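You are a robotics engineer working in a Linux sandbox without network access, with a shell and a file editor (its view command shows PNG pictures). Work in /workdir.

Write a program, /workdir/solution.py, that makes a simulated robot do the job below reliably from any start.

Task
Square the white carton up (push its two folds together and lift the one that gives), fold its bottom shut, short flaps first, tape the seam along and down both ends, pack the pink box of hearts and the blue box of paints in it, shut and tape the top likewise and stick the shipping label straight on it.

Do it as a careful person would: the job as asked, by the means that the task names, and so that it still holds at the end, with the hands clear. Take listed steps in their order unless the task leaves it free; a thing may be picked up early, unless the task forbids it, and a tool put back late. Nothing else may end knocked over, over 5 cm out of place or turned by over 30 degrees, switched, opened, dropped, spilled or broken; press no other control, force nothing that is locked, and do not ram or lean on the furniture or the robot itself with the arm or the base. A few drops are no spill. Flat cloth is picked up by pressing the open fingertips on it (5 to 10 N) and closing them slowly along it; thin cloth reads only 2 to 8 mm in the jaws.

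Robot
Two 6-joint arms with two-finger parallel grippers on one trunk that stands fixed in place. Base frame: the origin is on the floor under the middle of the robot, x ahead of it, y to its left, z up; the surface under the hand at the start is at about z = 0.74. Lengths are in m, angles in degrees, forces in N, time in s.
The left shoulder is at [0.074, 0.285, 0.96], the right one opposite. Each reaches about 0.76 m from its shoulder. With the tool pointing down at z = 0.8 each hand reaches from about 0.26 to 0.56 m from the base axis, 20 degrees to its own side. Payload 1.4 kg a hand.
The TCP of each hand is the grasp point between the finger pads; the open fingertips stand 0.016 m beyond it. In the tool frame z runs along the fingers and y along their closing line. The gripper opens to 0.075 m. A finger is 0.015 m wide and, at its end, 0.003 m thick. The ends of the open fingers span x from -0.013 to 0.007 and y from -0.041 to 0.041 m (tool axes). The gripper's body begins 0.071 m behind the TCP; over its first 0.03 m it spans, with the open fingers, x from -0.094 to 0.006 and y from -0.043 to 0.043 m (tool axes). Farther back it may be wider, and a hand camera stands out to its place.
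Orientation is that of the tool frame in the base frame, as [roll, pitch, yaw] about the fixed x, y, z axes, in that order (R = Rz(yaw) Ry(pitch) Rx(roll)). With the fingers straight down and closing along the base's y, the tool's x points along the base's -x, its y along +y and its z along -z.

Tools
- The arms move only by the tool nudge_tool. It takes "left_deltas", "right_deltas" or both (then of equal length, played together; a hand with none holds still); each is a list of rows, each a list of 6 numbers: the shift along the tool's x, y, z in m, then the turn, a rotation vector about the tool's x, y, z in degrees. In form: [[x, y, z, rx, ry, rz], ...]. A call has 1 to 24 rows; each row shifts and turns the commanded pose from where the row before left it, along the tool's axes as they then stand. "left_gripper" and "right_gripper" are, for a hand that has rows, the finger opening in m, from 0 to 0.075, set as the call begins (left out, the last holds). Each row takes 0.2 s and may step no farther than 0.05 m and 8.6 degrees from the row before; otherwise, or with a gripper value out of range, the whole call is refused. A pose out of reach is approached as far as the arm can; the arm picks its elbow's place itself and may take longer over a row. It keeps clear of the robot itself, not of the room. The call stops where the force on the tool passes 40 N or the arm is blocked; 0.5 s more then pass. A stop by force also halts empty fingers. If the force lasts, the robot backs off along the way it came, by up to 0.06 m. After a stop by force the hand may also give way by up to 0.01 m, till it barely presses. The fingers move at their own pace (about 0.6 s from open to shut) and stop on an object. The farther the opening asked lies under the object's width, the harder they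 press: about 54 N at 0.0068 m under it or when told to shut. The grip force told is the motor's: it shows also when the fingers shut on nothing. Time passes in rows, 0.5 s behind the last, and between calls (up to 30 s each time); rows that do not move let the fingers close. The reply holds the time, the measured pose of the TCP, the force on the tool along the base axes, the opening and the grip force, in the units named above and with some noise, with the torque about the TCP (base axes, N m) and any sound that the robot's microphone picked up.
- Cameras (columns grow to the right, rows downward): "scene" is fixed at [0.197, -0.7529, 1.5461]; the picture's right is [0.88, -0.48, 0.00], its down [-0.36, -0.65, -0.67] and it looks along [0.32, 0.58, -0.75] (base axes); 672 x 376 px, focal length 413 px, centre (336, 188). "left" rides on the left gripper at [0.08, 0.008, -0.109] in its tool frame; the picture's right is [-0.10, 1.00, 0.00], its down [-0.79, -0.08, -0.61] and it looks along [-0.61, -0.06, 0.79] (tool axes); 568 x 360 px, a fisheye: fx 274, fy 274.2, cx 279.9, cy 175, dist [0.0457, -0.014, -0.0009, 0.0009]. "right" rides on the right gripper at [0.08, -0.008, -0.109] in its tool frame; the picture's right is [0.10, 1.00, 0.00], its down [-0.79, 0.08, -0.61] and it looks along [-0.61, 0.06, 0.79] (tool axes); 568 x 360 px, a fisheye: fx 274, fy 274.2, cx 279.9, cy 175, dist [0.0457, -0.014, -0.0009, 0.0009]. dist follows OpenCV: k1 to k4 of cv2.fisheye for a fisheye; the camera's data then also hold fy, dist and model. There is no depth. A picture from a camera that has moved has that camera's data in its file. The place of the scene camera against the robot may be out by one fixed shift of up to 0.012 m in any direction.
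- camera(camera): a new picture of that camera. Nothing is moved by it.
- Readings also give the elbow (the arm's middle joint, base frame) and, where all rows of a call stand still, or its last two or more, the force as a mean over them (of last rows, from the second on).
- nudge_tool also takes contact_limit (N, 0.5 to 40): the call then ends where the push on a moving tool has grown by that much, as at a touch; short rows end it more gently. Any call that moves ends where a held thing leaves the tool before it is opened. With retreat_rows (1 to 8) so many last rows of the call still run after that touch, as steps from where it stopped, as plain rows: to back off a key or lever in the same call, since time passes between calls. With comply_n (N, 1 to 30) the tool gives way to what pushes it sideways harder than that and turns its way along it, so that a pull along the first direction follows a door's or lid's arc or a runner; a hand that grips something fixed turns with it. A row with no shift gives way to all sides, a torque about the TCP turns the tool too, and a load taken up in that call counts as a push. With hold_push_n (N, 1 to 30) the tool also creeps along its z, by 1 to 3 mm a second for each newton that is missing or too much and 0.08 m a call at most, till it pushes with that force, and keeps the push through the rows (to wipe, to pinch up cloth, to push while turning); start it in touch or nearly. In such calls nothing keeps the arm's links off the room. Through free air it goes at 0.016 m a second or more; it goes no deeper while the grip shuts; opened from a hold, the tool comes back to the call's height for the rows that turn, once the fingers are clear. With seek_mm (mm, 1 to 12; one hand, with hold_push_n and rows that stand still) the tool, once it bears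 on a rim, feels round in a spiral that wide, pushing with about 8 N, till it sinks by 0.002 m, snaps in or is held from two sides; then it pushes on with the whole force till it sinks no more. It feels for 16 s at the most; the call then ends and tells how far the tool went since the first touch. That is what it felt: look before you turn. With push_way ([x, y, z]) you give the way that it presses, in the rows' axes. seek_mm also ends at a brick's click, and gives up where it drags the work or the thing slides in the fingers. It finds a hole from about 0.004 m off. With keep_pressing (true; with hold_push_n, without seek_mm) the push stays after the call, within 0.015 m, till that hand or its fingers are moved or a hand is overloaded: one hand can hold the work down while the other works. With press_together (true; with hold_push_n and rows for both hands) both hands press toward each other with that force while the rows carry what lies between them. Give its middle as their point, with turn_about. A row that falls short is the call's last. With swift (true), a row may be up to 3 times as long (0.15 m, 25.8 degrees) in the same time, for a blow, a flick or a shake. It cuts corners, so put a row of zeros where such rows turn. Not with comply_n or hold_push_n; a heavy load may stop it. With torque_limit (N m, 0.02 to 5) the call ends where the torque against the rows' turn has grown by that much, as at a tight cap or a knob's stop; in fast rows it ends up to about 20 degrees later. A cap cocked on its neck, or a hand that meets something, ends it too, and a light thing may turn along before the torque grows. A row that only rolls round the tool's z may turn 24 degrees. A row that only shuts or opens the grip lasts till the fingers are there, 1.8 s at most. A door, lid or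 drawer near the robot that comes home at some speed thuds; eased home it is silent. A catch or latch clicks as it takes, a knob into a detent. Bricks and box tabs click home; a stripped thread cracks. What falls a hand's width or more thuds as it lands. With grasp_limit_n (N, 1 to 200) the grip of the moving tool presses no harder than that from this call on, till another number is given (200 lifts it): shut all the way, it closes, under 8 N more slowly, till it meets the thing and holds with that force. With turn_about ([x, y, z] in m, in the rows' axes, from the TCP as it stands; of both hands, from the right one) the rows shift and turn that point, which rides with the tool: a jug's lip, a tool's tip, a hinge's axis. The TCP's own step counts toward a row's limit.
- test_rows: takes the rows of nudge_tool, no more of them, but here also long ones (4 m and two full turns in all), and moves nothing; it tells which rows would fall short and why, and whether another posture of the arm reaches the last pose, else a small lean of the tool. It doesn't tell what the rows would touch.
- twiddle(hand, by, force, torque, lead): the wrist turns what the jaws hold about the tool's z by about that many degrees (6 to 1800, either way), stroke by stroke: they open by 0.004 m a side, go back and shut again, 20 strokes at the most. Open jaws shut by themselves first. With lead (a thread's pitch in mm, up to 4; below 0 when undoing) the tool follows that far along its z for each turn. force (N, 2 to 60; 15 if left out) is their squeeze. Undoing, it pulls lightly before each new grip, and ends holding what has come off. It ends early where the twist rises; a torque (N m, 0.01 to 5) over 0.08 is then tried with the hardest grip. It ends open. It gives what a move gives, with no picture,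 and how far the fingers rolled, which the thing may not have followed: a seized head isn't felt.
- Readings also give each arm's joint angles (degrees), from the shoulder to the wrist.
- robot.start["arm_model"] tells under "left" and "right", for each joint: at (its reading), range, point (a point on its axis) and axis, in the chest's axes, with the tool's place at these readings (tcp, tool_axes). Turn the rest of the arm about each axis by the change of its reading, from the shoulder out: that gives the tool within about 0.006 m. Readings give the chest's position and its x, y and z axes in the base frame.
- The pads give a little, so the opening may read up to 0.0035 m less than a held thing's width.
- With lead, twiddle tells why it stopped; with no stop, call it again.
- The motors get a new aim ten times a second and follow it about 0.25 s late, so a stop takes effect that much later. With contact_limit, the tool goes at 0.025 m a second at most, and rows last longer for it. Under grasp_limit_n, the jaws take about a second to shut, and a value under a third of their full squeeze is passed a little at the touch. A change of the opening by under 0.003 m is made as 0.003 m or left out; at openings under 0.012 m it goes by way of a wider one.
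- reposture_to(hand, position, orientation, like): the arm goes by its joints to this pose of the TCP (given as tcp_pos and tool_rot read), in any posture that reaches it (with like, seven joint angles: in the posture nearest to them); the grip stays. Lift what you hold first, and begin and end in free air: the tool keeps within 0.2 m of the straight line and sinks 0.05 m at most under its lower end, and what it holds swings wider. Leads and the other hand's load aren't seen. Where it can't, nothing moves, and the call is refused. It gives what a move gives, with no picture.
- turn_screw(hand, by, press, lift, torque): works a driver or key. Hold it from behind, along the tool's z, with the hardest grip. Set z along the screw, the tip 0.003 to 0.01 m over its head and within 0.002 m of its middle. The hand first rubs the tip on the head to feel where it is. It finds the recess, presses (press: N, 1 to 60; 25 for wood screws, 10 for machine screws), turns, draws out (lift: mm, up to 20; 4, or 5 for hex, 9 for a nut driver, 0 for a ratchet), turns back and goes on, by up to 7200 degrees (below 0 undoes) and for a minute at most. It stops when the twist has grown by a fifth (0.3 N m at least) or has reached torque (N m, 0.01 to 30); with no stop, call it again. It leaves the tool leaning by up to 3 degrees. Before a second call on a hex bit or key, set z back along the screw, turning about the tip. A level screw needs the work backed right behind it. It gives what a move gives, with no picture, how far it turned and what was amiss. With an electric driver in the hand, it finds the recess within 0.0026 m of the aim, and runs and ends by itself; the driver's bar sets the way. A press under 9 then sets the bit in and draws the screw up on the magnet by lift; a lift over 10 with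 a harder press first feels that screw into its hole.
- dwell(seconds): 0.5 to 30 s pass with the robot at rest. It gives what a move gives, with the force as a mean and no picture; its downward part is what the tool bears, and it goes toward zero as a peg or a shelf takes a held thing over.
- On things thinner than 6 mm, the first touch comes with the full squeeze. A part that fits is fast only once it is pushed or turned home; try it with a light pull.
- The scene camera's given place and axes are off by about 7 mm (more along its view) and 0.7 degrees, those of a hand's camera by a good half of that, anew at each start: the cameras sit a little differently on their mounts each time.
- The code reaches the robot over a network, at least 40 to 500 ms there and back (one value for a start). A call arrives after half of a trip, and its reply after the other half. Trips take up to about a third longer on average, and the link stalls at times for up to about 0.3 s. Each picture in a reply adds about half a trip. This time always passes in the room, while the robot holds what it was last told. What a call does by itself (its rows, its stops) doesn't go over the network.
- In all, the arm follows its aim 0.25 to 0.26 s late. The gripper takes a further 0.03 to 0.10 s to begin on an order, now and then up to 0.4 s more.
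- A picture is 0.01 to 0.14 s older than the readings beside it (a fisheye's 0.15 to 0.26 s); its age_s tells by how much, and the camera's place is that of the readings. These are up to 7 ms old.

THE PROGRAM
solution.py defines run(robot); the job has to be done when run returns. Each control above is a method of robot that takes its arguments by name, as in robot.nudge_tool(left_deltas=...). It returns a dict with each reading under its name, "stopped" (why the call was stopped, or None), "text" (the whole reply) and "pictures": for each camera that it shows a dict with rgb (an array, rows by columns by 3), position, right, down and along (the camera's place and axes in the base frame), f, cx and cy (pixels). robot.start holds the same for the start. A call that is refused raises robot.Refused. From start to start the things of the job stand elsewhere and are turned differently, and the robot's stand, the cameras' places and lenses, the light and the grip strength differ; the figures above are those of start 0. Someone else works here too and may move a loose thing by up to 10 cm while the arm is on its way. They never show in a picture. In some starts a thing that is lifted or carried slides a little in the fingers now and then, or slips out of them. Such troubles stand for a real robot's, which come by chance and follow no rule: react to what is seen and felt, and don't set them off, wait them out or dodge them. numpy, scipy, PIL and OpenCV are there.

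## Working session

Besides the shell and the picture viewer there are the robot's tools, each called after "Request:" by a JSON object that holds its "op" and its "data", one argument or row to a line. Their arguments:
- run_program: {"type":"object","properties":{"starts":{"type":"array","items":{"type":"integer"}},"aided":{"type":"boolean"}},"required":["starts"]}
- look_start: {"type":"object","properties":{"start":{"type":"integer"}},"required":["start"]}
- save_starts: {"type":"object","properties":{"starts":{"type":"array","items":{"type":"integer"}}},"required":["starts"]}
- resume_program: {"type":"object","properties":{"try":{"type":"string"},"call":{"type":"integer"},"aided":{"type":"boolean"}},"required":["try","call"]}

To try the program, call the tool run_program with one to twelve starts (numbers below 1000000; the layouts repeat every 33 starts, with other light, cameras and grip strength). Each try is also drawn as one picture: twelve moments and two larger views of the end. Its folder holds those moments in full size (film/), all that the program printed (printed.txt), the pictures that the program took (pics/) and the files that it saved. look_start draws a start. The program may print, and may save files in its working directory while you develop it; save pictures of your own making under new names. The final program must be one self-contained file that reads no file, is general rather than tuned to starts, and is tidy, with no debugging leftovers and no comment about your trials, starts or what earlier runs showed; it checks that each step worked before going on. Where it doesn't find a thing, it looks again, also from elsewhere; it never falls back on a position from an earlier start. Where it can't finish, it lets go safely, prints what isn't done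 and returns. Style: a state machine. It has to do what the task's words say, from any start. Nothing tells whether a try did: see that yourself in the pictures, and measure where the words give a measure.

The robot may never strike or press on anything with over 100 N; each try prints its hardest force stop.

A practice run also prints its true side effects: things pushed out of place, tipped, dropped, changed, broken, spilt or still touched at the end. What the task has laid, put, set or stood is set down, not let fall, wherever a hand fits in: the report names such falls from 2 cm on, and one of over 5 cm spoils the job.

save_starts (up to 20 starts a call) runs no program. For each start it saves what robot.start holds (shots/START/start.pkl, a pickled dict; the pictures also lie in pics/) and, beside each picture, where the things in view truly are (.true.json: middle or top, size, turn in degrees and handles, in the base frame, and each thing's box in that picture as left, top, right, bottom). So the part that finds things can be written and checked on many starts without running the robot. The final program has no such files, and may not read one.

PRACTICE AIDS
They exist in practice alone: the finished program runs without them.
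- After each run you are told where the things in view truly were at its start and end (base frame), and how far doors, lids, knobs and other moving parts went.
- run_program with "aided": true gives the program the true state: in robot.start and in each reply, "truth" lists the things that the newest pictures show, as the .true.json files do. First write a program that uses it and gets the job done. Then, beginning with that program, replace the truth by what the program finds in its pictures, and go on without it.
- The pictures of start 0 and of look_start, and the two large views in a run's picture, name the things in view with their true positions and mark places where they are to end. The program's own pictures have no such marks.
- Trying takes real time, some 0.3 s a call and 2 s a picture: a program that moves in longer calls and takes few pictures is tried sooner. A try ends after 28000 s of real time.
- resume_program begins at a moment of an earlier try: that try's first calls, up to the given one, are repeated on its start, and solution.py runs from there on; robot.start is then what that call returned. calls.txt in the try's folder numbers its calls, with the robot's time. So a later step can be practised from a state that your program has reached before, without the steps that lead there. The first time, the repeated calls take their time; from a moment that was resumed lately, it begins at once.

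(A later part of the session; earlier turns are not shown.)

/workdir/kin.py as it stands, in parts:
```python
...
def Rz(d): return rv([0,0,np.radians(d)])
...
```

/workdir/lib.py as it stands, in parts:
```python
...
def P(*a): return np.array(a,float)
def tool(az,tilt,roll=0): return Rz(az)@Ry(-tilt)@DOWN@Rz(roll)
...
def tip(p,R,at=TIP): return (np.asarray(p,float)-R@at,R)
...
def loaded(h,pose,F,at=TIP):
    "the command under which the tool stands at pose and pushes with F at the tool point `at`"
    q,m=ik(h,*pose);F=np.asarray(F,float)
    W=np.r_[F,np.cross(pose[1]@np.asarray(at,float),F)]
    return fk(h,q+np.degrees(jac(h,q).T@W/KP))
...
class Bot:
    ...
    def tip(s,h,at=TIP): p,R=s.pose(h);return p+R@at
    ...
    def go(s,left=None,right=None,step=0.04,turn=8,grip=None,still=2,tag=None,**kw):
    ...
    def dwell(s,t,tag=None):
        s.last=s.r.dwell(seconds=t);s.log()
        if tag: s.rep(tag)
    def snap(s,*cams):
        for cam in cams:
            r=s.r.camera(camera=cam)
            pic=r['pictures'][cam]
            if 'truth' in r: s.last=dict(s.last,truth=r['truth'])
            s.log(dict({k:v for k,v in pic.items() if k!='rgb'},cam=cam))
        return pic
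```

```bash
cd /workdir; ls; cat lib.py; cat solution.py; ls runs
```

```text
__pycache__
cam.py
kin.py
lib.py
mont.py
pics
runs
shots
solution.py
start0
t1.py
v
import numpy as np, cv2, pickle, json, os
from kin import *
np.set_printoptions(precision=4,suppress=True,linewidth=200)
KP=np.array([80,80,80,10,10,10.]);Z=np.array([0,0,1.])
def P(*a): return np.array(a,float)
def tool(az,tilt,roll=0): return Rz(az)@Ry(-tilt)@DOWN@Rz(roll)
TIP=P(-0.003,0,0.016)
def tip(p,R,at=TIP): return (np.asarray(p,float)-R@at,R)
def truth(r): return {t['name']:t for t in r.get('truth',[])}
def brief(r):
    T=truth(r);o=[]
    for n,t in T.items():
        if 'now' in t:
            w=n.split()
            if len(w)>4 and abs(t['now'])<1.5: continue
            if len(w)==4 and w[2]!='back': continue
            o.append(w[2][0].upper()+(w[3][0] if len(w)>4 else 'W')+'=%.0f'%t['now'])
    s=' '.join(sorted(o,key=lambda a:(a[1],a[0])))
    for n in ('white carton',):
        if n in T: t=T[n];s+=f" |{t['centre']} y{t['yaw']:.0f} t{t['tilt']}"
    return s
def loaded(h,pose,F,at=TIP):
    "the command under which the tool stands at pose and pushes with F at the tool point `at`"
    q,m=ik(h,*pose);F=np.asarray(F,float)
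    W=np.r_[F,np.cross(pose[1]@np.asarray(at,float),F)]
    return fk(h,q+np.degrees(jac(h,q).T@W/KP))
def wrench(b,h,at=TIP):
    "force that the tool exerts at a point, from the joints' deflection"
    q=b.q(h);tau=KP*np.radians(ik(h,*b.cmd[h])[0]-q);J=jac(h,q);r=b.pose(h)[1]@np.asarray(at,float)
    Jp=J[:3]+np.cross(J[3:].T,r).T;w=1/np.array([0.4,1.5,1.2,0.15,0.1,0.1])
    return np.linalg.lstsq(Jp.T*w[:,None],tau*w,rcond=None)[0]
class Bot:
    def __init__(s,robot,resume=None):
        s.r=robot; s.last=robot.start; s.n=0; s.mem={}
        if resume:
            f=open(f'/workdir/runs/{resume[0]}/log.pkl','rb');s.n=resume[1]
            while True:
                e=pickle.load(f)
                if e['n']==s.n: break
            s.cmd=e['cmd'];s.last=e['last'];s.mem=e['mem']
        else: s.cmd={h:s.pose(h) for h in SIDE}
    def log(s,pic=None):
        s.n+=1
        with open('log.pkl','ab') as f: pickle.dump(dict(n=s.n,cmd=s.cmd,last={k:v for k,v in s.last.items() if k!='pictures'},mem=s.mem,pic=pic),f)
    def pose(s,h): return np.array(s.last[h+'_tcp_pos']),rpy(s.last[h+'_tool_rot'])
    def tip(s,h,at=TIP): p,R=s.pose(h);return p+R@at
    def force(s,h): return np.array(s.last[h+'_contact_force'])
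    def q(s,h): return np.array(s.last[h+'_joint angles'])[[0,1,3,4,5,6]]
    def rows(s,h,way,n):
        p,R=s.cmd[h];out=[]
        for (p1,R1),k in zip(way,n):
            p0,Ra=p,R;w=logR(Ra.T@R1)
            for i in range(1,k+1):
                pn=p0+(np.asarray(p1)-p0)*i/k;Rn=Ra@rv(w*i/k)
                out.append((list(R.T@(pn-p))+list(np.degrees(logR(R.T@Rn))),pn,Rn));p,R=pn,Rn
        return out
    def go(s,left=None,right=None,step=0.04,turn=8,grip=None,still=2,tag=None,**kw):
        W={h:(w if isinstance(w,list) else [w]) for h,w in (('left',left),('right',right)) if w is not None}
        m=len(next(iter(W.values())));n=[1]*m
        for h,way in W.items():
            p,R=s.cmd[h]
            for i,(p1,R1) in enumerate(way):
                n[i]=max(n[i],int(np.ceil(np.linalg.norm(p1-p)/step)),int(np.ceil(np.degrees(np.linalg.norm(logR(R.T@R1)))/turn)));p,R=np.asarray(p1),R1
        RW={h:s.rows(h,way,n) for h,way in W.items()}
        for h in RW:
            RW[h]+= [([0]*6,)+RW[h][-1][1:]]*still
            q,mm=min((ik(h,r[1],r[2]) for r in RW[h]),key=lambda a:a[1])
            if mm<0: print('!! reach',h,round(mm,1),q.round())
        N=sum(n)+still
        for a in range(0,N,24):
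            args={h+'_deltas':[[float(x) for x in r[0]] for r in RW[h][a:a+24]] for h in RW}
            if grip:
                for h,g in grip.items(): args[h+'_gripper']=g
            s.last=s.r.nudge_tool(**args,**kw)
            for h in RW: s.cmd[h]=RW[h][a:a+24][-1][1:]
            odd=[l for l in s.last['text'].split('\n') if not l.startswith(('left_','right_','time_s','chest','left joints','right joints','stops so'))]
            if odd: print('   >>',odd)
            if s.last['stopped']:
                for h in RW: s.cmd[h]=s.pose(h)
            s.log()
            if s.last['stopped']: break
        if tag is not None: s.rep(tag,W)
        return s.last['stopped']
    def rep(s,tag,hands=SIDE):
        print(f"#{s.n} {tag}",' '.join(f"{h[0]}{s.tip(h).round(3)} F{wrench(s,h).round(1)}" for h in hands),brief(s.last))
    def fix(s,left=None,right=None,n=2,tag=None,**kw):
        A={h:a for h,a in (('left',left),('right',right)) if a is not None}
        for i in range(n):
            W={}
            for h,(p,R) in A.items():
                pm,Rm=s.pose(h);pc,Rc=s.cmd[h]
                W[h]=(pc+(p-pm),R@Rm.T@Rc)
            s.go(**W,tag=tag if i==n-1 else None,**kw)
    def dwell(s,t,tag=None):
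        s.last=s.r.dwell(seconds=t);s.log()
        if tag: s.rep(tag)
    def snap(s,*cams):
        for cam in cams:
            r=s.r.camera(camera=cam)
            pic=r['pictures'][cam]
            if 'truth' in r: s.last=dict(s.last,truth=r['truth'])
            s.log(dict({k:v for k,v in pic.items() if k!='rgb'},cam=cam))
        return pic
import sys; sys.path.insert(0,'/workdir')
from lib import *
def run(robot):
    b=Bot(robot,('013_start18',17))
    c=P(0.383,-0.085,0.74);u=Rz(-95)[:,0];w=Rz(-95)[:,1]
    RL=tool(-94,38,-90);RR=tool(86,20)
    L=lambda du,z: tip(c+u*du+Z*z,RL)
    Rr=lambda du,z: tip(c+u*du+Z*z,RR)
    b.go(left=[L(-0.11,0.02),L(-0.18,0.10),L(-0.30,0.22)],tag='away')
    def arc(a,d=0.0,F=8):
        r=0.14;s,cs=np.sin(np.radians(a)),np.cos(np.radians(a))
        return loaded('right',Rr(0.1+r*cs-0.012+d,r*s+0.002),-Z*F)
    for top in (120,135,150):
        b.go(right=[arc(a) for a in range(100,top+1,5)],step=0.01,tag=top)
        b.go(right=[arc(a,F=2) for a in range(top,50,-10)]+[Rr(0.17,0.17)],step=0.01,tag='rel')
        th=180-truth(b.last)['white carton back wall']['now']
        b.dwell(3,'dw')
        b.snap('scene')
        c=np.array(truth(b.last)['white carton']['centre'])*[1,1,0]+[0,0,0.74]
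        b.go(right=[Rr(0.1+0.14*np.cos(np.radians(th))-0.012,0.17)]+[arc(a,F=6) for a in range(int(th),101,5)],step=0.01,tag='again')
003_start0
004_start0
005_start1
006_start19
007_start18
008_start18
009_start18
010_start18
011_start18
012_start18
013_start18
014_start18
```

```bash
cd /workdir; cat kin.py cam.py mont.py
```

```text
import numpy as np
from scipy.spatial.transform import Rotation as Rot
def rv(v): return Rot.from_rotvec(v).as_matrix()
def logR(R): return Rot.from_matrix(R).as_rotvec()
def rpy(a): return Rot.from_euler('xyz',a,degrees=True).as_matrix()
def unit(v):
    v=np.asarray(v,float); return v/np.linalg.norm(v)
def Rx(d): return rv([np.radians(d),0,0])
def Ry(d): return rv([0,np.radians(d),0])
def Rz(d): return rv([0,0,np.radians(d)])
def frame(z,x=None,y=None):
    z=unit(z)
    if x is None: x=np.cross(y,z)
    x=unit(np.asarray(x,float)-z*np.dot(x,z))
    return np.column_stack([x,np.cross(z,x),z])
DOWN=np.diag([-1.,1,-1])
SIDE={'left':1,'right':-1}
LO=np.array([-148,-88,2,-88,2,-118.]);HI=np.array([173,118,175,88,178,118.])
R0=np.array([[0,0,1],[0,1,0],[-1,0,0.]])
def fk(h,q,full=False):
    s=SIDE[h]
    R=Rz(-s*q[0]); o=np.array([0.06,0.3*s,0.96]); P=[o];A=[np.array([0,0,-s*1.])]
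    p=o+R@[0.02,0,0]; P.append(p);A.append(R[:,1])
    R=R@Ry(q[1]); p=p+R@[0,0,0.264]; P.append(p);A.append(R[:,1])
    R=R@Ry(q[2]-90); p=p+R@[0.245,0,0.06]; P.append(p);A.append(R[:,1])
    R=R@Ry(q[3]); p=p+R@[0.074,0,0]; P.append(p);A.append(s*R[:,2])
    R=R@Rz(s*(q[4]-90)); P.append(p);A.append(-s*R[:,0])
    R=R@Rx(-s*q[5]); p=p+R@[0.1663,0,-0.044]
    if full: return p,R@R0,np.array(P),np.array(A)
    return p,R@R0
def ik(h,p,R):
    """joint angles and the margin (deg) to the nearest limit; margin<0: out of reach"""
    s=SIDE[h]
    w=np.asarray(p)-R@[0.044,0,0.1663]-[0.06,0.3*s,0.96]
    a=np.arctan2(w[1],w[0]); r=np.hypot(w[0],w[1])-0.02
    c,sn=np.cos(a),np.sin(a)
    M=np.array([[c,sn,0],[-sn,c,0],[0,0,1]])@R@R0.T
    yaw=np.arcsin(np.clip(M[1,0],-1,1)); pitch=np.arctan2(-M[2,0],M[0,0]); roll=np.arctan2(-M[1,2],M[1,1])
    if pitch<-np.pi/2: pitch+=2*np.pi
    x=r-0.074*np.cos(pitch); z=w[2]+0.074*np.sin(pitch)
    L1,L2=0.264,np.hypot(0.245,0.06); d=np.hypot(x,z)
    ce=(d*d-L1*L1-L2*L2)/(2*L1*L2)
    e=np.arccos(np.clip(ce,-1,1))
    q2=np.arctan2(x,z)-np.arctan2(L2*np.sin(e),L1+L2*np.cos(e))
    q3=e+np.arctan2(0.06,0.245)
    q=np.degrees([-s*a,q2,q3,pitch-q2-q3+np.pi/2,np.pi/2+s*yaw,-s*roll])
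    m=min((q-LO).min(),(HI-q).min(),(L1+L2-d)*500)
    return q,m
def jac(h,q):
    p,R,Pn,A=fk(h,q,True)
    return np.vstack([np.cross(A,p-Pn).T,A.T])
import numpy as np,cv2
def axes(pic): return np.array([pic['right'],pic['down'],pic['along']],float)
def project(pic,P):
    c=(np.asarray(P,float)-pic['position'])@axes(pic).T
    if pic.get('model')=='fisheye':
        r=np.hypot(c[...,0],c[...,1])+1e-12; t=np.arctan2(r,c[...,2]); k=pic['dist'];t2=t*t
        s=t*(1+t2*(k[0]+t2*(k[1]+t2*(k[2]+t2*k[3]))))/r
        s=np.where(t<1.5,s,1e3)
        return np.stack([pic['cx']+pic['f']*s*c[...,0],pic['cy']+pic['fy']*s*c[...,1]],-1)
    z=np.maximum(c[...,2],1e-3)
    return np.stack([pic['cx']+pic['f']*c[...,0]/z,pic['cy']+pic['f']*c[...,1]/z],-1)
def rays(pic,uv):
    uv=np.asarray(uv,float)
    x=(uv[...,0]-pic['cx'])/pic['f'];y=(uv[...,1]-pic['cy'])/pic.get('fy',pic['f'])
    if pic.get('model')=='fisheye':
        d=np.hypot(x,y)+1e-12;t=d.copy();k=pic['dist']
        for _ in range(8):
            t2=t*t;t=d/(1+t2*(k[0]+t2*(k[1]+t2*(k[2]+t2*k[3]))))
        c=np.stack([np.sin(t)*x/d,np.sin(t)*y/d,np.cos(t)],-1)
    else:
        c=np.stack([x,y,np.ones_like(x)],-1);c/=np.linalg.norm(c,axis=-1,keepdims=True)
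    return c@axes(pic)
def onz(pic,uv,z):
    d=rays(pic,uv);return pic['position']+d*((z-pic['position'][2])/d[...,2:3])
def topview(pic,z=0.74,x=(0.1,1.0),y=(-0.8,0.6),res=0.004):
    X,Y=np.meshgrid(np.arange(x[1],x[0],-res),np.arange(y[1],y[0],-res),indexing='ij')
    uv=project(pic,np.stack([X,Y,np.full_like(X,z)],-1)).astype(np.float32)
    return cv2.remap(pic['rgb'],uv[...,0],uv[...,1],cv2.INTER_LINEAR)
import sys,cv2,numpy as np,glob,os
def mont(files,out,cols=2,scale=1.0,rot=False,crop=None):
    ims=[]
    for f in files:
        im=cv2.imread(f)
        if crop: im=im[crop[1]:crop[3],crop[0]:crop[2]]
        if rot and 'scene' not in f: im=im[::-1,::-1].copy()
        im=cv2.resize(im,None,fx=scale,fy=scale,interpolation=cv2.INTER_CUBIC if scale>1 else cv2.INTER_AREA)
        cv2.putText(im,os.path.basename(f)[:-4],(4,14),0,0.5,(0,255,255),1)
        ims.append(im)
    H=max(i.shape[0] for i in ims);W=max(i.shape[1] for i in ims)
    ims=[cv2.copyMakeBorder(i,0,H-i.shape[0],0,W-i.shape[1],0) for i in ims]
    while len(ims)%cols: ims.append(np.zeros_like(ims[0]))
    cv2.imwrite(out,np.vstack([np.hstack(ims[i:i+cols]) for i in range(0,len(ims),cols)]))
if __name__=='__main__':
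    import argparse
    a=argparse.ArgumentParser();a.add_argument('f',nargs='+');a.add_argument('-c',type=int,default=2);a.add_argument('-s',type=float,default=1);a.add_argument('-r',action='store_true');a.add_argument('-o',default='/workdir/v/m.png');a.add_argument('-k',default=None)
    a=a.parse_args();mont(a.f,a.o,a.c,a.s,a.r,[int(x) for x in a.k.split(',')] if a.k else None)
```

View /workdir/start0/pics/000_scene.png

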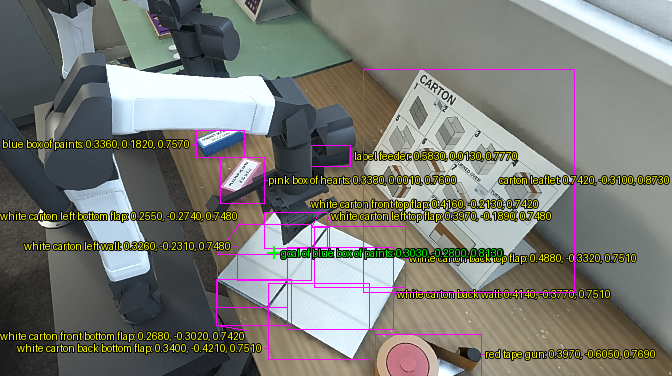

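```bash
cd /workdir; ls v shots/18 shots/18/pics runs/*/pics | head -150; python3 -c "
import json,glob
for f in glob.glob('shots/18/pics/*scene*.true.json'):
    d=json.load(open(f))
    for t in (d if isinstance(d,list) else d.get('things',d)): print(t)
"
```

```text
runs/003_start0/pics:
000_left.json
000_left.png
000_right.json
000_right.png
000_scene.json
000_scene.png
002_right.json
002_right.png

runs/004_start0/pics:
000_left.json
000_left.png
000_right.json
000_right.png
000_scene.json
000_scene.png
002_right.json
002_right.png
003_scene.json
003_scene.png
005_right.json
005_right.png
007_right.json
007_right.png
010_right.json
010_right.png
013_right.json
013_right.png
016_right.json
016_right.png
018_right.json
018_right.png
021_right.json
021_right.png
025_right.json
025_right.png
027_left.json
027_left.png
029_left.json
029_left.png
030_scene.json
030_scene.png

runs/005_start1/pics:
000_left.json
000_left.png
000_right.json
000_right.png
000_scene.json
000_scene.png
002_right.json
002_right.png
004_right.json
004_right.png
008_right.json
008_right.png
011_right.json
011_right.png
015_right.json
015_right.png
017_right.json
017_right.png
019_right.json
019_right.png
022_right.json
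022_right.png
023_scene.json
023_scene.png

runs/006_start19/pics:
000_left.json
000_left.png
000_right.json
000_right.png
000_scene.json
000_scene.png

runs/007_start18/pics:
000_left.json
000_left.png
000_right.json
000_right.png
000_scene.json
000_scene.png
004_scene.json
004_scene.png
005_left.json
005_left.png
006_right.json
006_right.png
011_scene.json
011_scene.png
014_scene.json
014_scene.png
019_scene.json
019_scene.png
021_scene.json
021_scene.png
027_scene.json
027_scene.png

runs/008_start18/pics:
000_left.json
000_left.png
000_right.json
000_right.png
000_scene.json
000_scene.png
013_scene.json
013_scene.png
014_left.json
014_left.png
015_right.json
015_right.png
021_scene.json
021_scene.png
022_left.json
022_left.png
023_right.json
023_right.png

runs/009_start18/pics:
000_left.json
000_left.png
000_right.json
000_right.png
000_scene.json
000_scene.png
004_right.json
004_right.png
006_right.json
006_right.png
009_right.json
009_right.png
011_right.json
011_right.png

runs/010_start18/pics:
000_left.json
000_left.png
000_right.json
000_right.png
000_scene.json
000_scene.png
013_scene.json
013_scene.png
014_left.json
014_left.png
015_right.json
{'name': 'white carton', 'centre': [0.378, -0.111, 0.742], 'size': [0.2, 0.101, 0.004], 'yaw': -94.0, 'tilt': 0, 'foot_top_z': [0.74, 0.743]}
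{'name': 'pink box of hearts', 'centre': [0.339, 0.121, 0.76], 'size': [0.055, 0.115, 0.04], 'yaw': 117.0, 'tilt': 0, 'foot_top_z': [0.74, 0.78], 'box': [202, 174, 245, 221]}
{'name': 'white carton inside', 'top': [0.334, -0.108, 0.813], 'size': [0.188, 0.128], 'yaw': -94.0}
{'name': 'blue box of paints', 'centre': [0.488, 0.243, 0.757], 'size': [0.048, 0.12, 0.035], 'yaw': -82.0, 'tilt': 0, 'foot_top_z': [0.74, 0.775]}
{'name': 'shipping label', 'centre': [0.629, 0.124, 0.815], 'size': [0.06, 0.1, 0.0], 'yaw': -79.0, 'tilt': 0, 'foot_top_z': [0.814, 0.816], 'box': [301, 121, 340, 148]}
{'name': 'white carton front bottom flap', 'centre': [0.292, -0.105, 0.742], 'handles': [[0.267, -0.071, 0.742]], 'moves': 'turns', 'axis': [0.06, 1.0, 0.0], 'pivot': [0.328, -0.108, 0.742], 'now': 0.0, 'shut_open': [90.0, 0.0], 'box': [225, 248, 281, 315]}
{'name': 'white carton left bottom flap', 'centre': [0.298, -0.076, 0.748], 'handles': [[0.269, -0.096, 0.749]], 'moves': 'turns', 'axis': [-0.06, -1.0, 0.03], 'pivot': [0.334, -0.078, 0.748], 'now': 0.0, 'shut_open': [90.0, 0.0], 'box': [226, 233, 282, 289]}
{'name': 'white carton back bottom flap', 'centre': [0.283, -0.245, 0.751], 'handles': [[0.254, -0.275, 0.751]], 'moves': 'turns', 'axis': [-0.06, -1.0, 0.0], 'pivot': [0.319, -0.247, 0.751], 'now': 0.0, 'shut_open': [90.0, 0.0], 'box': [252, 275, 334, 372]}
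{'name': 'white carton left wall', 'centre': [0.38, -0.081, 0.748], 'moves': 'turns', 'axis': [-1.0, 0.06, 0.0], 'pivot': [0.376, -0.151, 0.749], 'now': 2.0, 'shut_open': [90.0, 0.0], 'box': [254, 215, 320, 273]}
{'name': 'white carton back wall', 'centre': [0.37, -0.25, 0.751], 'moves': 'turns', 'axis': [-1.0, 0.06, 0.0], 'pivot': [0.363, -0.35, 0.749], 'now': 178.0, 'shut_open': [90.0, 0.0], 'box': [281, 252, 380, 351]}
{'name': 'white carton right bottom flap', 'centre': [0.285, -0.275, 0.744], 'handles': [[0.26, -0.251, 0.743]], 'moves': 'turns', 'axis': [0.06, 1.0, -0.03], 'pivot': [0.321, -0.277, 0.744], 'now': -0.0, 'shut_open': [90.0, 0.0], 'box': [303, 350, 335, 372]}
{'name': 'white carton right wall', 'centre': [0.368, -0.281, 0.744], 'moves': 'turns', 'axis': [-1.0, 0.06, 0.0], 'pivot': [0.372, -0.211, 0.743], 'now': 2.0, 'shut_open': [90.0, 0.0], 'box': [338, 323, 378, 351]}
{'name': 'white carton left top flap', 'centre': [0.463, -0.086, 0.748], 'handles': [[0.49, -0.088, 0.748]], 'moves': 'turns', 'axis': [0.06, 1.0, -0.03], 'pivot': [0.427, -0.084, 0.748], 'now': 0.0, 'shut_open': [90.0, 0.0], 'box': [290, 203, 346, 252]}
{'name': 'white carton front top flap', 'centre': [0.465, -0.116, 0.742], 'handles': [[0.492, -0.118, 0.742]], 'moves': 'turns', 'axis': [-0.06, -1.0, 0.0], 'pivot': [0.429, -0.114, 0.742], 'now': 0.0, 'shut_open': [90.0, 0.0], 'box': [316, 204, 347, 252]}
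{'name': 'white carton back top flap', 'centre': [0.456, -0.256, 0.751], 'handles': [[0.483, -0.258, 0.751]], 'moves': 'turns', 'axis': [0.06, 1.0, 0.0], 'pivot': [0.42, -0.254, 0.751], 'now': 0.0, 'shut_open': [90.0, 0.0], 'box': [323, 238, 406, 320]}
{'name': 'red tape gun', 'centre': [0.455, -0.464, 0.769], 'size': [0.307, 0.125, 0.058], 'yaw': 21.0, 'tilt': 0, 'foot_top_z': [0.74, 0.798], 'handles': [[0.373, -0.513, 0.769]], 'box': [410, 287, 500, 376]}
```

```bash
cd /workdir; ls v; python3 mont.py runs/005_start1/pics/0{02,04,08,11,15,17,19,22}_right.png -c 2 -r -s 1.0
```

```text
a.png
b.png
m.png
m0.png
m1.png
m2.png
m3.png
s0_left.png
s0_right.png
s0_scene.png
s1_left.png
s1_right.png
s1_scene.png
s2_left.png
s2_right.png
s2_scene.png
s3_left.png
s3_right.png
s3_scene.png
```

View /workdir/v/m.png

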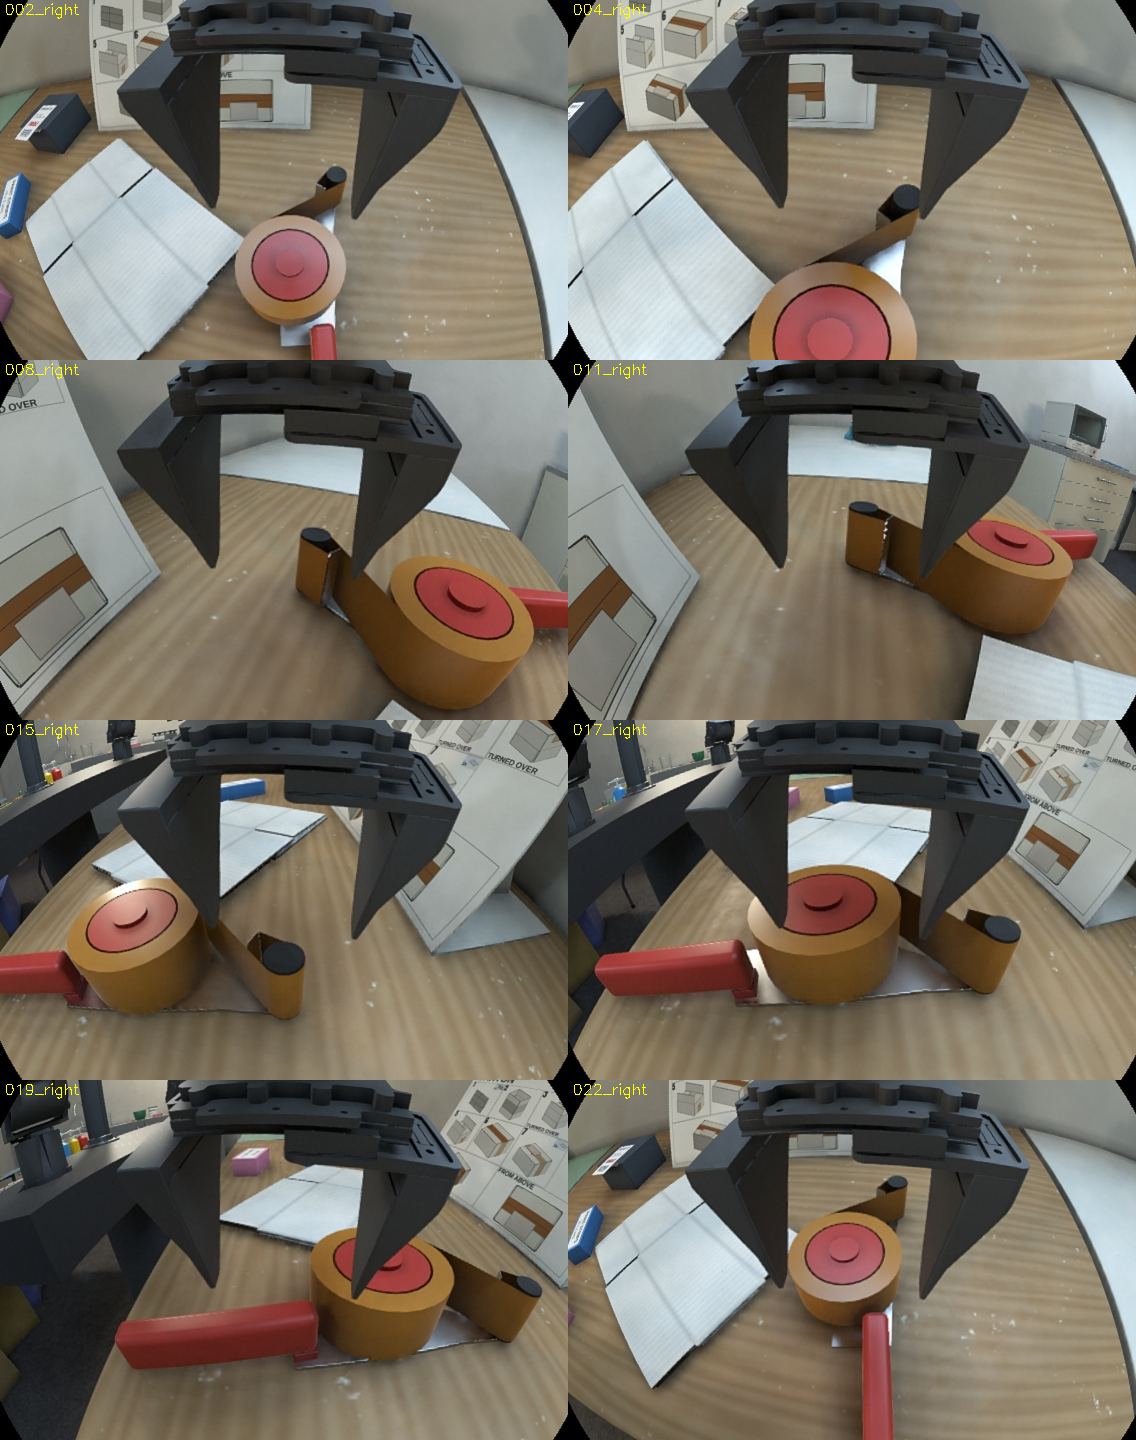

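```bash
cd /workdir; cat runs/013_start18/printed.txt; cat runs/014_start18/printed.txt; ls runs/013_start18 runs/013_start18/film; cat runs/013_start18/calls.txt | cut -c1-150 | head -30
```

```text
#8 0.01 r[ 0.362 -0.329  0.746] F[ 0.1 18.1  3.6] BW=178 |[0.382, -0.092, 0.743] y-94 t0
#9 0.02 r[ 0.361 -0.328  0.756] F[ 0.1 18.   4.1] BW=178 |[0.382, -0.092, 0.745] y-94 t2
#10 0.03 r[ 0.355 -0.326  0.766] F[ 0.9 17.9  2.5] BW=171 |[0.383, -0.092, 0.742] y-94 t1
#11 20 l[0.388 0.018 0.738] F[-0.2 -3.3 -9.7] r[ 0.357 -0.32   0.77 ] F[-0.   8.3 -2.2] BW=168 |[0.385, -0.084, 0.742] y-94 t1
#12 30 l[0.388 0.018 0.738] F[-0.2 -3.3 -9.7] r[ 0.354 -0.318  0.788] F[-0.5  5.2  0.8] BW=170 |[0.385, -0.084, 0.748] y-94 t4
#13 45 l[0.388 0.018 0.738] F[-0.2 -3.3 -9.7] r[ 0.356 -0.313  0.816] F[-0.3  5.3  3.2] BW=170 |[0.384, -0.083, 0.757] y-94 t8
#14 60 l[0.388 0.018 0.738] F[-0.2 -3.3 -9.7] r[ 0.359 -0.306  0.84 ] F[-0.   8.1  3.8] BW=170 |[0.383, -0.082, 0.764] y-95 t13
#15 75 l[0.388 0.018 0.738] F[-0.2 -3.3 -9.7] r[ 0.359 -0.268  0.854] F[-0.3  6.6  3.5] BW=127 |[0.383, -0.084, 0.742] y-95 t0
#16 90 l[0.388 0.018 0.738] F[-0.2 -3.3 -9.7] r[ 0.362 -0.235  0.872] F[ 1.1  6.2 -6.1] BW=111 |[0.383, -0.084, 0.743] y-95 t1
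#17 105 l[0.388 0.018 0.738] F[-0.2 -3.3 -9.7] r[ 0.367 -0.172  0.881] F[  2.4   1.8 -12.7] BW=83 |[0.383, -0.085, 0.744] y-95 t1
#19 rel r[ 0.371 -0.242  0.876] F[ 0.3  0.5 -0.5] BW=137 |[0.383, -0.085, 0.742] y-95 t0
#20 rel r[ 0.361 -0.311  0.93 ] F[ 0.1 -0.4  6.4] BW=137 |[0.383, -0.085, 0.742] y-95 t0
#21 dw l[0.388 0.018 0.738] F[-0.2 -3.2 -9.6] r[ 0.361 -0.311  0.931] F[ 0.  -0.4  6.1] BW=137 |[0.383, -0.085, 0.742] y-95 t0
#22 dw l[0.388 0.018 0.738] F[-0.2 -3.2 -9.6] r[ 0.363 -0.311  0.933] F[-0.  -0.1  4.2] BW=137 |[0.383, -0.085, 0.742] y-95 t0
#18 away l[0.406 0.216 0.95 ] F[-0.1  0.2  1.7] BW=82 |[0.383, -0.085, 0.742] y-95 t0
#19 120 r[ 0.365 -0.119  0.849] F[ 0.1  0.7 -3.3] BW=73 Lb=2 |[0.383, -0.043, 0.742] y-92 t0
#21 rel r[ 0.363 -0.256  0.9  ] F[-0.1 -0.2  5.5] BW=122 Lb=2 |[0.388, -0.012, 0.742] y-87 t0
#22 dw l[0.407 0.216 0.952] F[-0.1  0.   1.3] r[ 0.364 -0.256  0.901] F[-0.  -0.2  5.5] BW=122 Lb=2 |[0.388, -0.012, 0.742] y-87 t0
#25 again r[ 0.368 -0.095  0.867] F[-0.2 -0.2 -0.3] BW=129 Lb=2 |[0.382, 0.01, 0.742] y-86 t0
#26 135 r[ 0.373 -0.027  0.82 ] F[-0.4  1.3 -1.6] BW=151 |[0.377, 0.042, 0.742] y-80 t0
#28 rel r[ 0.369 -0.183  0.899] F[-0.4 -0.4  6.3] BW=144 |[0.378, 0.042, 0.742] y-80 t0
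#29 dw l[0.408 0.216 0.954] F[-0.2 -0.   1. ] r[ 0.369 -0.183  0.899] F[-0.4 -0.3  6. ] BW=144 |[0.378, 0.042, 0.742] y-80 t0
#32 again r[ 0.361 -0.044  0.866] F[-0.4 -0.1 -0.5] BW=144 |[0.378, 0.046, 0.742] y-80 t0
#33 150 r[0.366 0.045 0.789] F[-0.2  1.4 -2.4] BW=165 |[0.378, 0.058, 0.742] y-78 t0
#35 rel r[ 0.357 -0.129  0.899] F[-0.3 -0.7  6.7] BW=151 |[0.378, 0.058, 0.742] y-78 t0
#36 dw l[0.409 0.216 0.956] F[-0.3 -0.5  0.4] r[ 0.358 -0.129  0.901] F[-0.3 -0.6  6.2] BW=151 |[0.378, 0.058, 0.742] y-78 t0
#39 again r[ 0.362 -0.022  0.865] F[-0.6 -0.3 -0.6] BW=151 |[0.379, 0.059, 0.746] y-78 t3
runs/013_start18:
calls.txt
film
film.png
log.pkl
pics
printed.txt
solution.py

runs/013_start18/film:
00_0s.png
01_5s.png
02_11s.png
03_16s.png
04_23s.png
05_28s.png
06_34s.png
07_34s.png
08_40s.png
09_65s.png
10_65s.png
11_66s.png
1 3.3 s nudge_tool
2 5.5 s nudge_tool
3 7.4 s nudge_tool
4 9.0 s nudge_tool
5 10.8 s nudge_tool
6 12.6 s nudge_tool
7 14.6 s nudge_tool
8 16.2 s nudge_tool
9 17.8 s nudge_tool
10 19.3 s nudge_tool
11 22.5 s nudge_tool
12 24.3 s nudge_tool
13 26.1 s nudge_tool
14 28.1 s nudge_tool
15 30.1 s nudge_tool
16 32.1 s nudge_tool
17 34.0 s nudge_tool
18 34.3 s camera
19 37.2 s nudge_tool
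20 40.4 s nudge_tool
21 44.2 s dwell
22 65.0 s dwell
23 65.2 s camera
24 65.7 s camera
25 66.1 s camera
```

```bash
cd /workdir
cat > solution.py <<'E'
import sys; sys.path.insert(0,'/workdir')
from lib import *
def run(robot):
    b=Bot(robot,('013_start18',20))
    c=P(0.383,-0.085,0.74);u=Rz(-95)[:,0];w=Rz(-95)[:,1]
    RL=tool(-94,38,-90)
    L=lambda du,z: tip(c+u*du+Z*z,RL)
    g=0.045
    def vb(th,Ft=4,Fr=5,back=0):
        t=np.radians(th);tau=np.radians(min(45,90-th/2))
        bb=g*np.sin(tau)/np.sin(t);a=g*np.cos(tau)+bb*np.cos(t)
        C=P(0.102+0.14*np.cos(t),0.004+0.14*np.sin(t))
        m=C+(P(-a,0)-bb*P(np.cos(t),np.sin(t)))/2
        R=tool(85,np.degrees(tau),90)
        F=Ft*(-np.sin(t)*u+np.cos(t)*Z)-Fr*(np.cos(t)*u+np.sin(t)*Z)
        return loaded('right',tip(c+u*m[0]+Z*m[1]-back*R[:,2],R),F)
    b.go(right=[vb(45,0,0,0.07)],grip={'right':g},tag='pre')
    b.go(right=[vb(45,0,0,0.0)],step=0.015,tag='on')
    b.snap('scene')
    b.go(right=[vb(a) for a in range(50,91,5)],step=0.012,tag='90')
    b.go(right=[vb(a,4,9) for a in range(95,111,5)],step=0.012,tag='110')
    b.snap('scene')
    b.go(left=[L(-0.12,0.02),L(-0.2,0.10),L(-0.30,0.22)],tag='away')
    for top in (125,135,143):
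        b.go(right=[vb(a,4,8) for a in range(top-10,top+1,5)],step=0.01,tag=top)
    b.snap('scene')
    b.go(right=[vb(a,0,1) for a in range(140,85,-5)]+[vb(88,0,0,0.06)],step=0.012,tag='rel')
    b.dwell(2,'dw')
    b.snap('scene')
E
```

```text
(no output)
```

Request:
{"op": "resume_program", "data": {
  "try": "013_start18",
  "call": 20,
  "aided": true
}}

```text
start 18: the program ran to its end; ended at 70 s after 14 calls; force stops 0; side effects: ro carton back is still touched; picture: runs/015_start18/film.png
truly, at the start (base frame, m): white carton middle [0.378, -0.111, 0.742], turned -94.0 degrees; pink box of hearts middle [0.339, 0.121, 0.76], turned 117.0 degrees; white carton inside top [0.334, -0.108, 0.813], turned -94.0 degrees; blue box of paints middle [0.488, 0.243, 0.757], turned -82.0 degrees; shipping label middle [0.629, 0.124, 0.815], turned -79.0 degrees; white carton front bottom flap middle [0.292, -0.105, 0.742], turned to 0.0 degrees (shut 90.0, open 0.0); white carton left bottom flap middle [0.298, -0.076, 0.748], turned to 0.0 degrees (shut 90.0, open 0.0); white carton back bottom flap middle [0.283, -0.245, 0.751], turned to 0.0 degrees (shut 90.0, open 0.0); white carton left wall middle [0.38, -0.081, 0.748], turned to 2.0 degrees (shut 90.0, open 0.0); white carton back wall middle [0.37, -0.25, 0.751], turned to 178.0 degrees (shut 90.0, open 0.0); white carton right bottom flap middle [0.285, -0.275, 0.744], turned to -0.0 degrees (shut 90.0, open 0.0); white carton right wall middle [0.368, -0.281, 0.744], turned to 2.0 degrees (shut 90.0, open 0.0); white carton left top flap middle [0.463, -0.086, 0.748], turned to 0.0 degrees (shut 90.0, open 0.0); white carton front top flap middle [0.465, -0.116, 0.742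], turned to 0.0 degrees (shut 90.0, open 0.0); white carton back top flap middle [0.456, -0.256, 0.751], turned to 0.0 degrees (shut 90.0, open 0.0); red tape gun middle [0.455, -0.464, 0.769], turned 21.0 degrees
truly, at the end (base frame, m): white carton middle [0.379, -0.182, 0.742], turned -96.0 degrees; pink box of hearts middle [0.339, 0.121, 0.76], turned 117.0 degrees; blue box of paints middle [0.488, 0.243, 0.757], turned -82.0 degrees; shipping label middle [0.629, 0.124, 0.815], turned -79.0 degrees; white carton back wall middle [0.383, -0.148, 0.881], turned to 75.9 degrees (shut 90.0, open 0.0); white carton right wall middle [0.37, -0.266, 0.812], turned to 104.1 degrees (shut 90.0, open 0.0); white carton back bottom flap middle [0.297, -0.139, 0.881], turned to 0.0 degrees (shut 90.0, open 0.0); white carton back top flap middle [0.469, -0.157, 0.881], turned to 0.0 degrees (shut 90.0, open 0.0); white carton right bottom flap middle [0.288, -0.258, 0.812], turned to -0.0 degrees (shut 90.0, open 0.0); white carton right top flap middle [0.452, -0.275, 0.812], turned to 0.1 degrees (shut 90.0, open 0.0); white carton front bottom flap middle [0.293, -0.173, 0.742], turned to 0.2 degrees (shut 90.0, open 0.0); white carton left wall middle [0.391, -0.064, 0.811], turned to 104.1 degrees (shut 90.0, open 0.0); white carton left bottom flap middle [0.309, -0.055, 0.811], turned to 0.0 degrees (shut 90.0, open 0.0); white carton left top flap middle [0.473, -0.073, 0.811], turned to 1.0 degrees (shut 90.0, open 0.0); red tape gun middle [0.455, -0.464, 0.769], turned 21.0 degrees; label feeder middle [0.662, 0.13, 0.777], turned -79.0 degrees
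truly, parts that move: white carton front bottom flap turns from 90 (shut) to 0 (open) degrees: 0 at the start, 0 to 0.2 on the way, 0.2 at the end; white carton left bottom flap turns from 90 (shut) to 0 (open) degrees: 0 at the start, 0 to 0 on the way, 0 at the end; white carton back bottom flap turns from 90 (shut) to 0 (open) degrees: 0 at the start, 0 to 0 on the way, 0 at the end; white carton left wall turns from 90 (shut) to 0 (open) degrees: 2 at the start, 2 to 135.1 on the way, 104.1 at the end; white carton back wall turns from 90 (shut) to 0 (open) degrees: 178 at the start, 45 to 178 on the way, 75.9 at the end; white carton right bottom flap turns from 90 (shut) to 0 (open) degrees: -0 at the start, -0 to -0 on the way, -0 at the end; white carton right wall turns from 90 (shut) to 0 (open) degrees: 2 at the start, 2 to 135.1 on the way, 104.1 at the end; white carton left top flap turns from 90 (shut) to 0 (open) degrees: 0 at the start, 0 to 1 on the way, 1 at the end
#21 pre r[ 0.367 -0.29   0.881] F[ 0.6 -0.   0.9] BW=137 |[0.383, -0.085, 0.742] y-95 t0
#22 on r[ 0.371 -0.274  0.832] F[  3.4  16.1 -11.7] BW=147 |[0.385, -0.079, 0.742] y-94 t0
#24 90 r[ 0.382 -0.157  0.9  ] F[  0.7   4.5 -12.2] BW=89 |[0.387, -0.073, 0.744] y-93 t1
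#25 110 r[ 0.375 -0.131  0.857] F[-0.1 -0.5 -7.5] BW=45 |[0.383, -0.148, 0.742] y-95 t0
#27 away l[0.408 0.217 0.949] F[-0.  -0.3  1. ] BW=45 |[0.383, -0.148, 0.742] y-95 t0
#28 125 r[ 0.378 -0.126  0.852] F[  0.3   6.6 -16.5] BW=45 |[0.383, -0.148, 0.742] y-95 t0
#29 135 r[ 0.377 -0.123  0.848] F[  0.5   8.1 -20.8] BW=45 |[0.383, -0.148, 0.742] y-95 t0
#30 143 r[ 0.377 -0.122  0.845] F[  0.2   8.5 -25.5] BW=45 |[0.383, -0.148, 0.742] y-95 t0
#32 rel r[ 0.369 -0.215  0.901] F[-0.8 -1.1  0.9] BW=75 |[0.379, -0.182, 0.742] y-96 t0
#33 dw l[0.408 0.217 0.951] F[ 0.  -0.4  0.9] r[ 0.368 -0.215  0.902] F[-0.5 -1.   0.8] BW=76 |[0.379, -0.182, 0.742] y-96 t0
```

```bash
cd /workdir; cat > exp.py <<'E'
from lib import *
def mkvb(c,yaw,g=0.045):
    u=Rz(yaw)[:,0]
    def vb(th,Ft=4,Fr=5,back=0):
        t=np.radians(th);tau=np.radians(min(45,90-th/2))
        bb=g*np.sin(tau)/np.sin(t);a=g*np.cos(tau)+bb*np.cos(t)
        C=P(0.102+0.14*np.cos(t),0.004+0.14*np.sin(t))
        m=C+(P(-a,0)-bb*P(np.cos(t),np.sin(t)))/2
        R=tool(yaw+180,np.degrees(tau),90)
        F=Ft*(-np.sin(t)*u+np.cos(t)*Z)-Fr*(np.cos(t)*u+np.sin(t)*Z)
        return loaded('right',tip(c+u*m[0]+Z*m[1]-back*R[:,2],R),F)
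    return vb
E
cat > solution.py <<'E'
import sys; sys.path.insert(0,'/workdir')
from exp import *
def run(robot):
    b=Bot(robot,('015_start18',24))
    vb=mkvb(P(0.387,-0.073,0.74),-94)
    b.dwell(20,'hold')
    b.go(right=[vb(a,0,0,0.01) for a in range(90,35,-10)]+[vb(40,0,0,0.06)],step=0.02,tag='rel')
    b.dwell(2,'dw')
    b.dwell(10,'dw')
E
```

```text
(no output)
```

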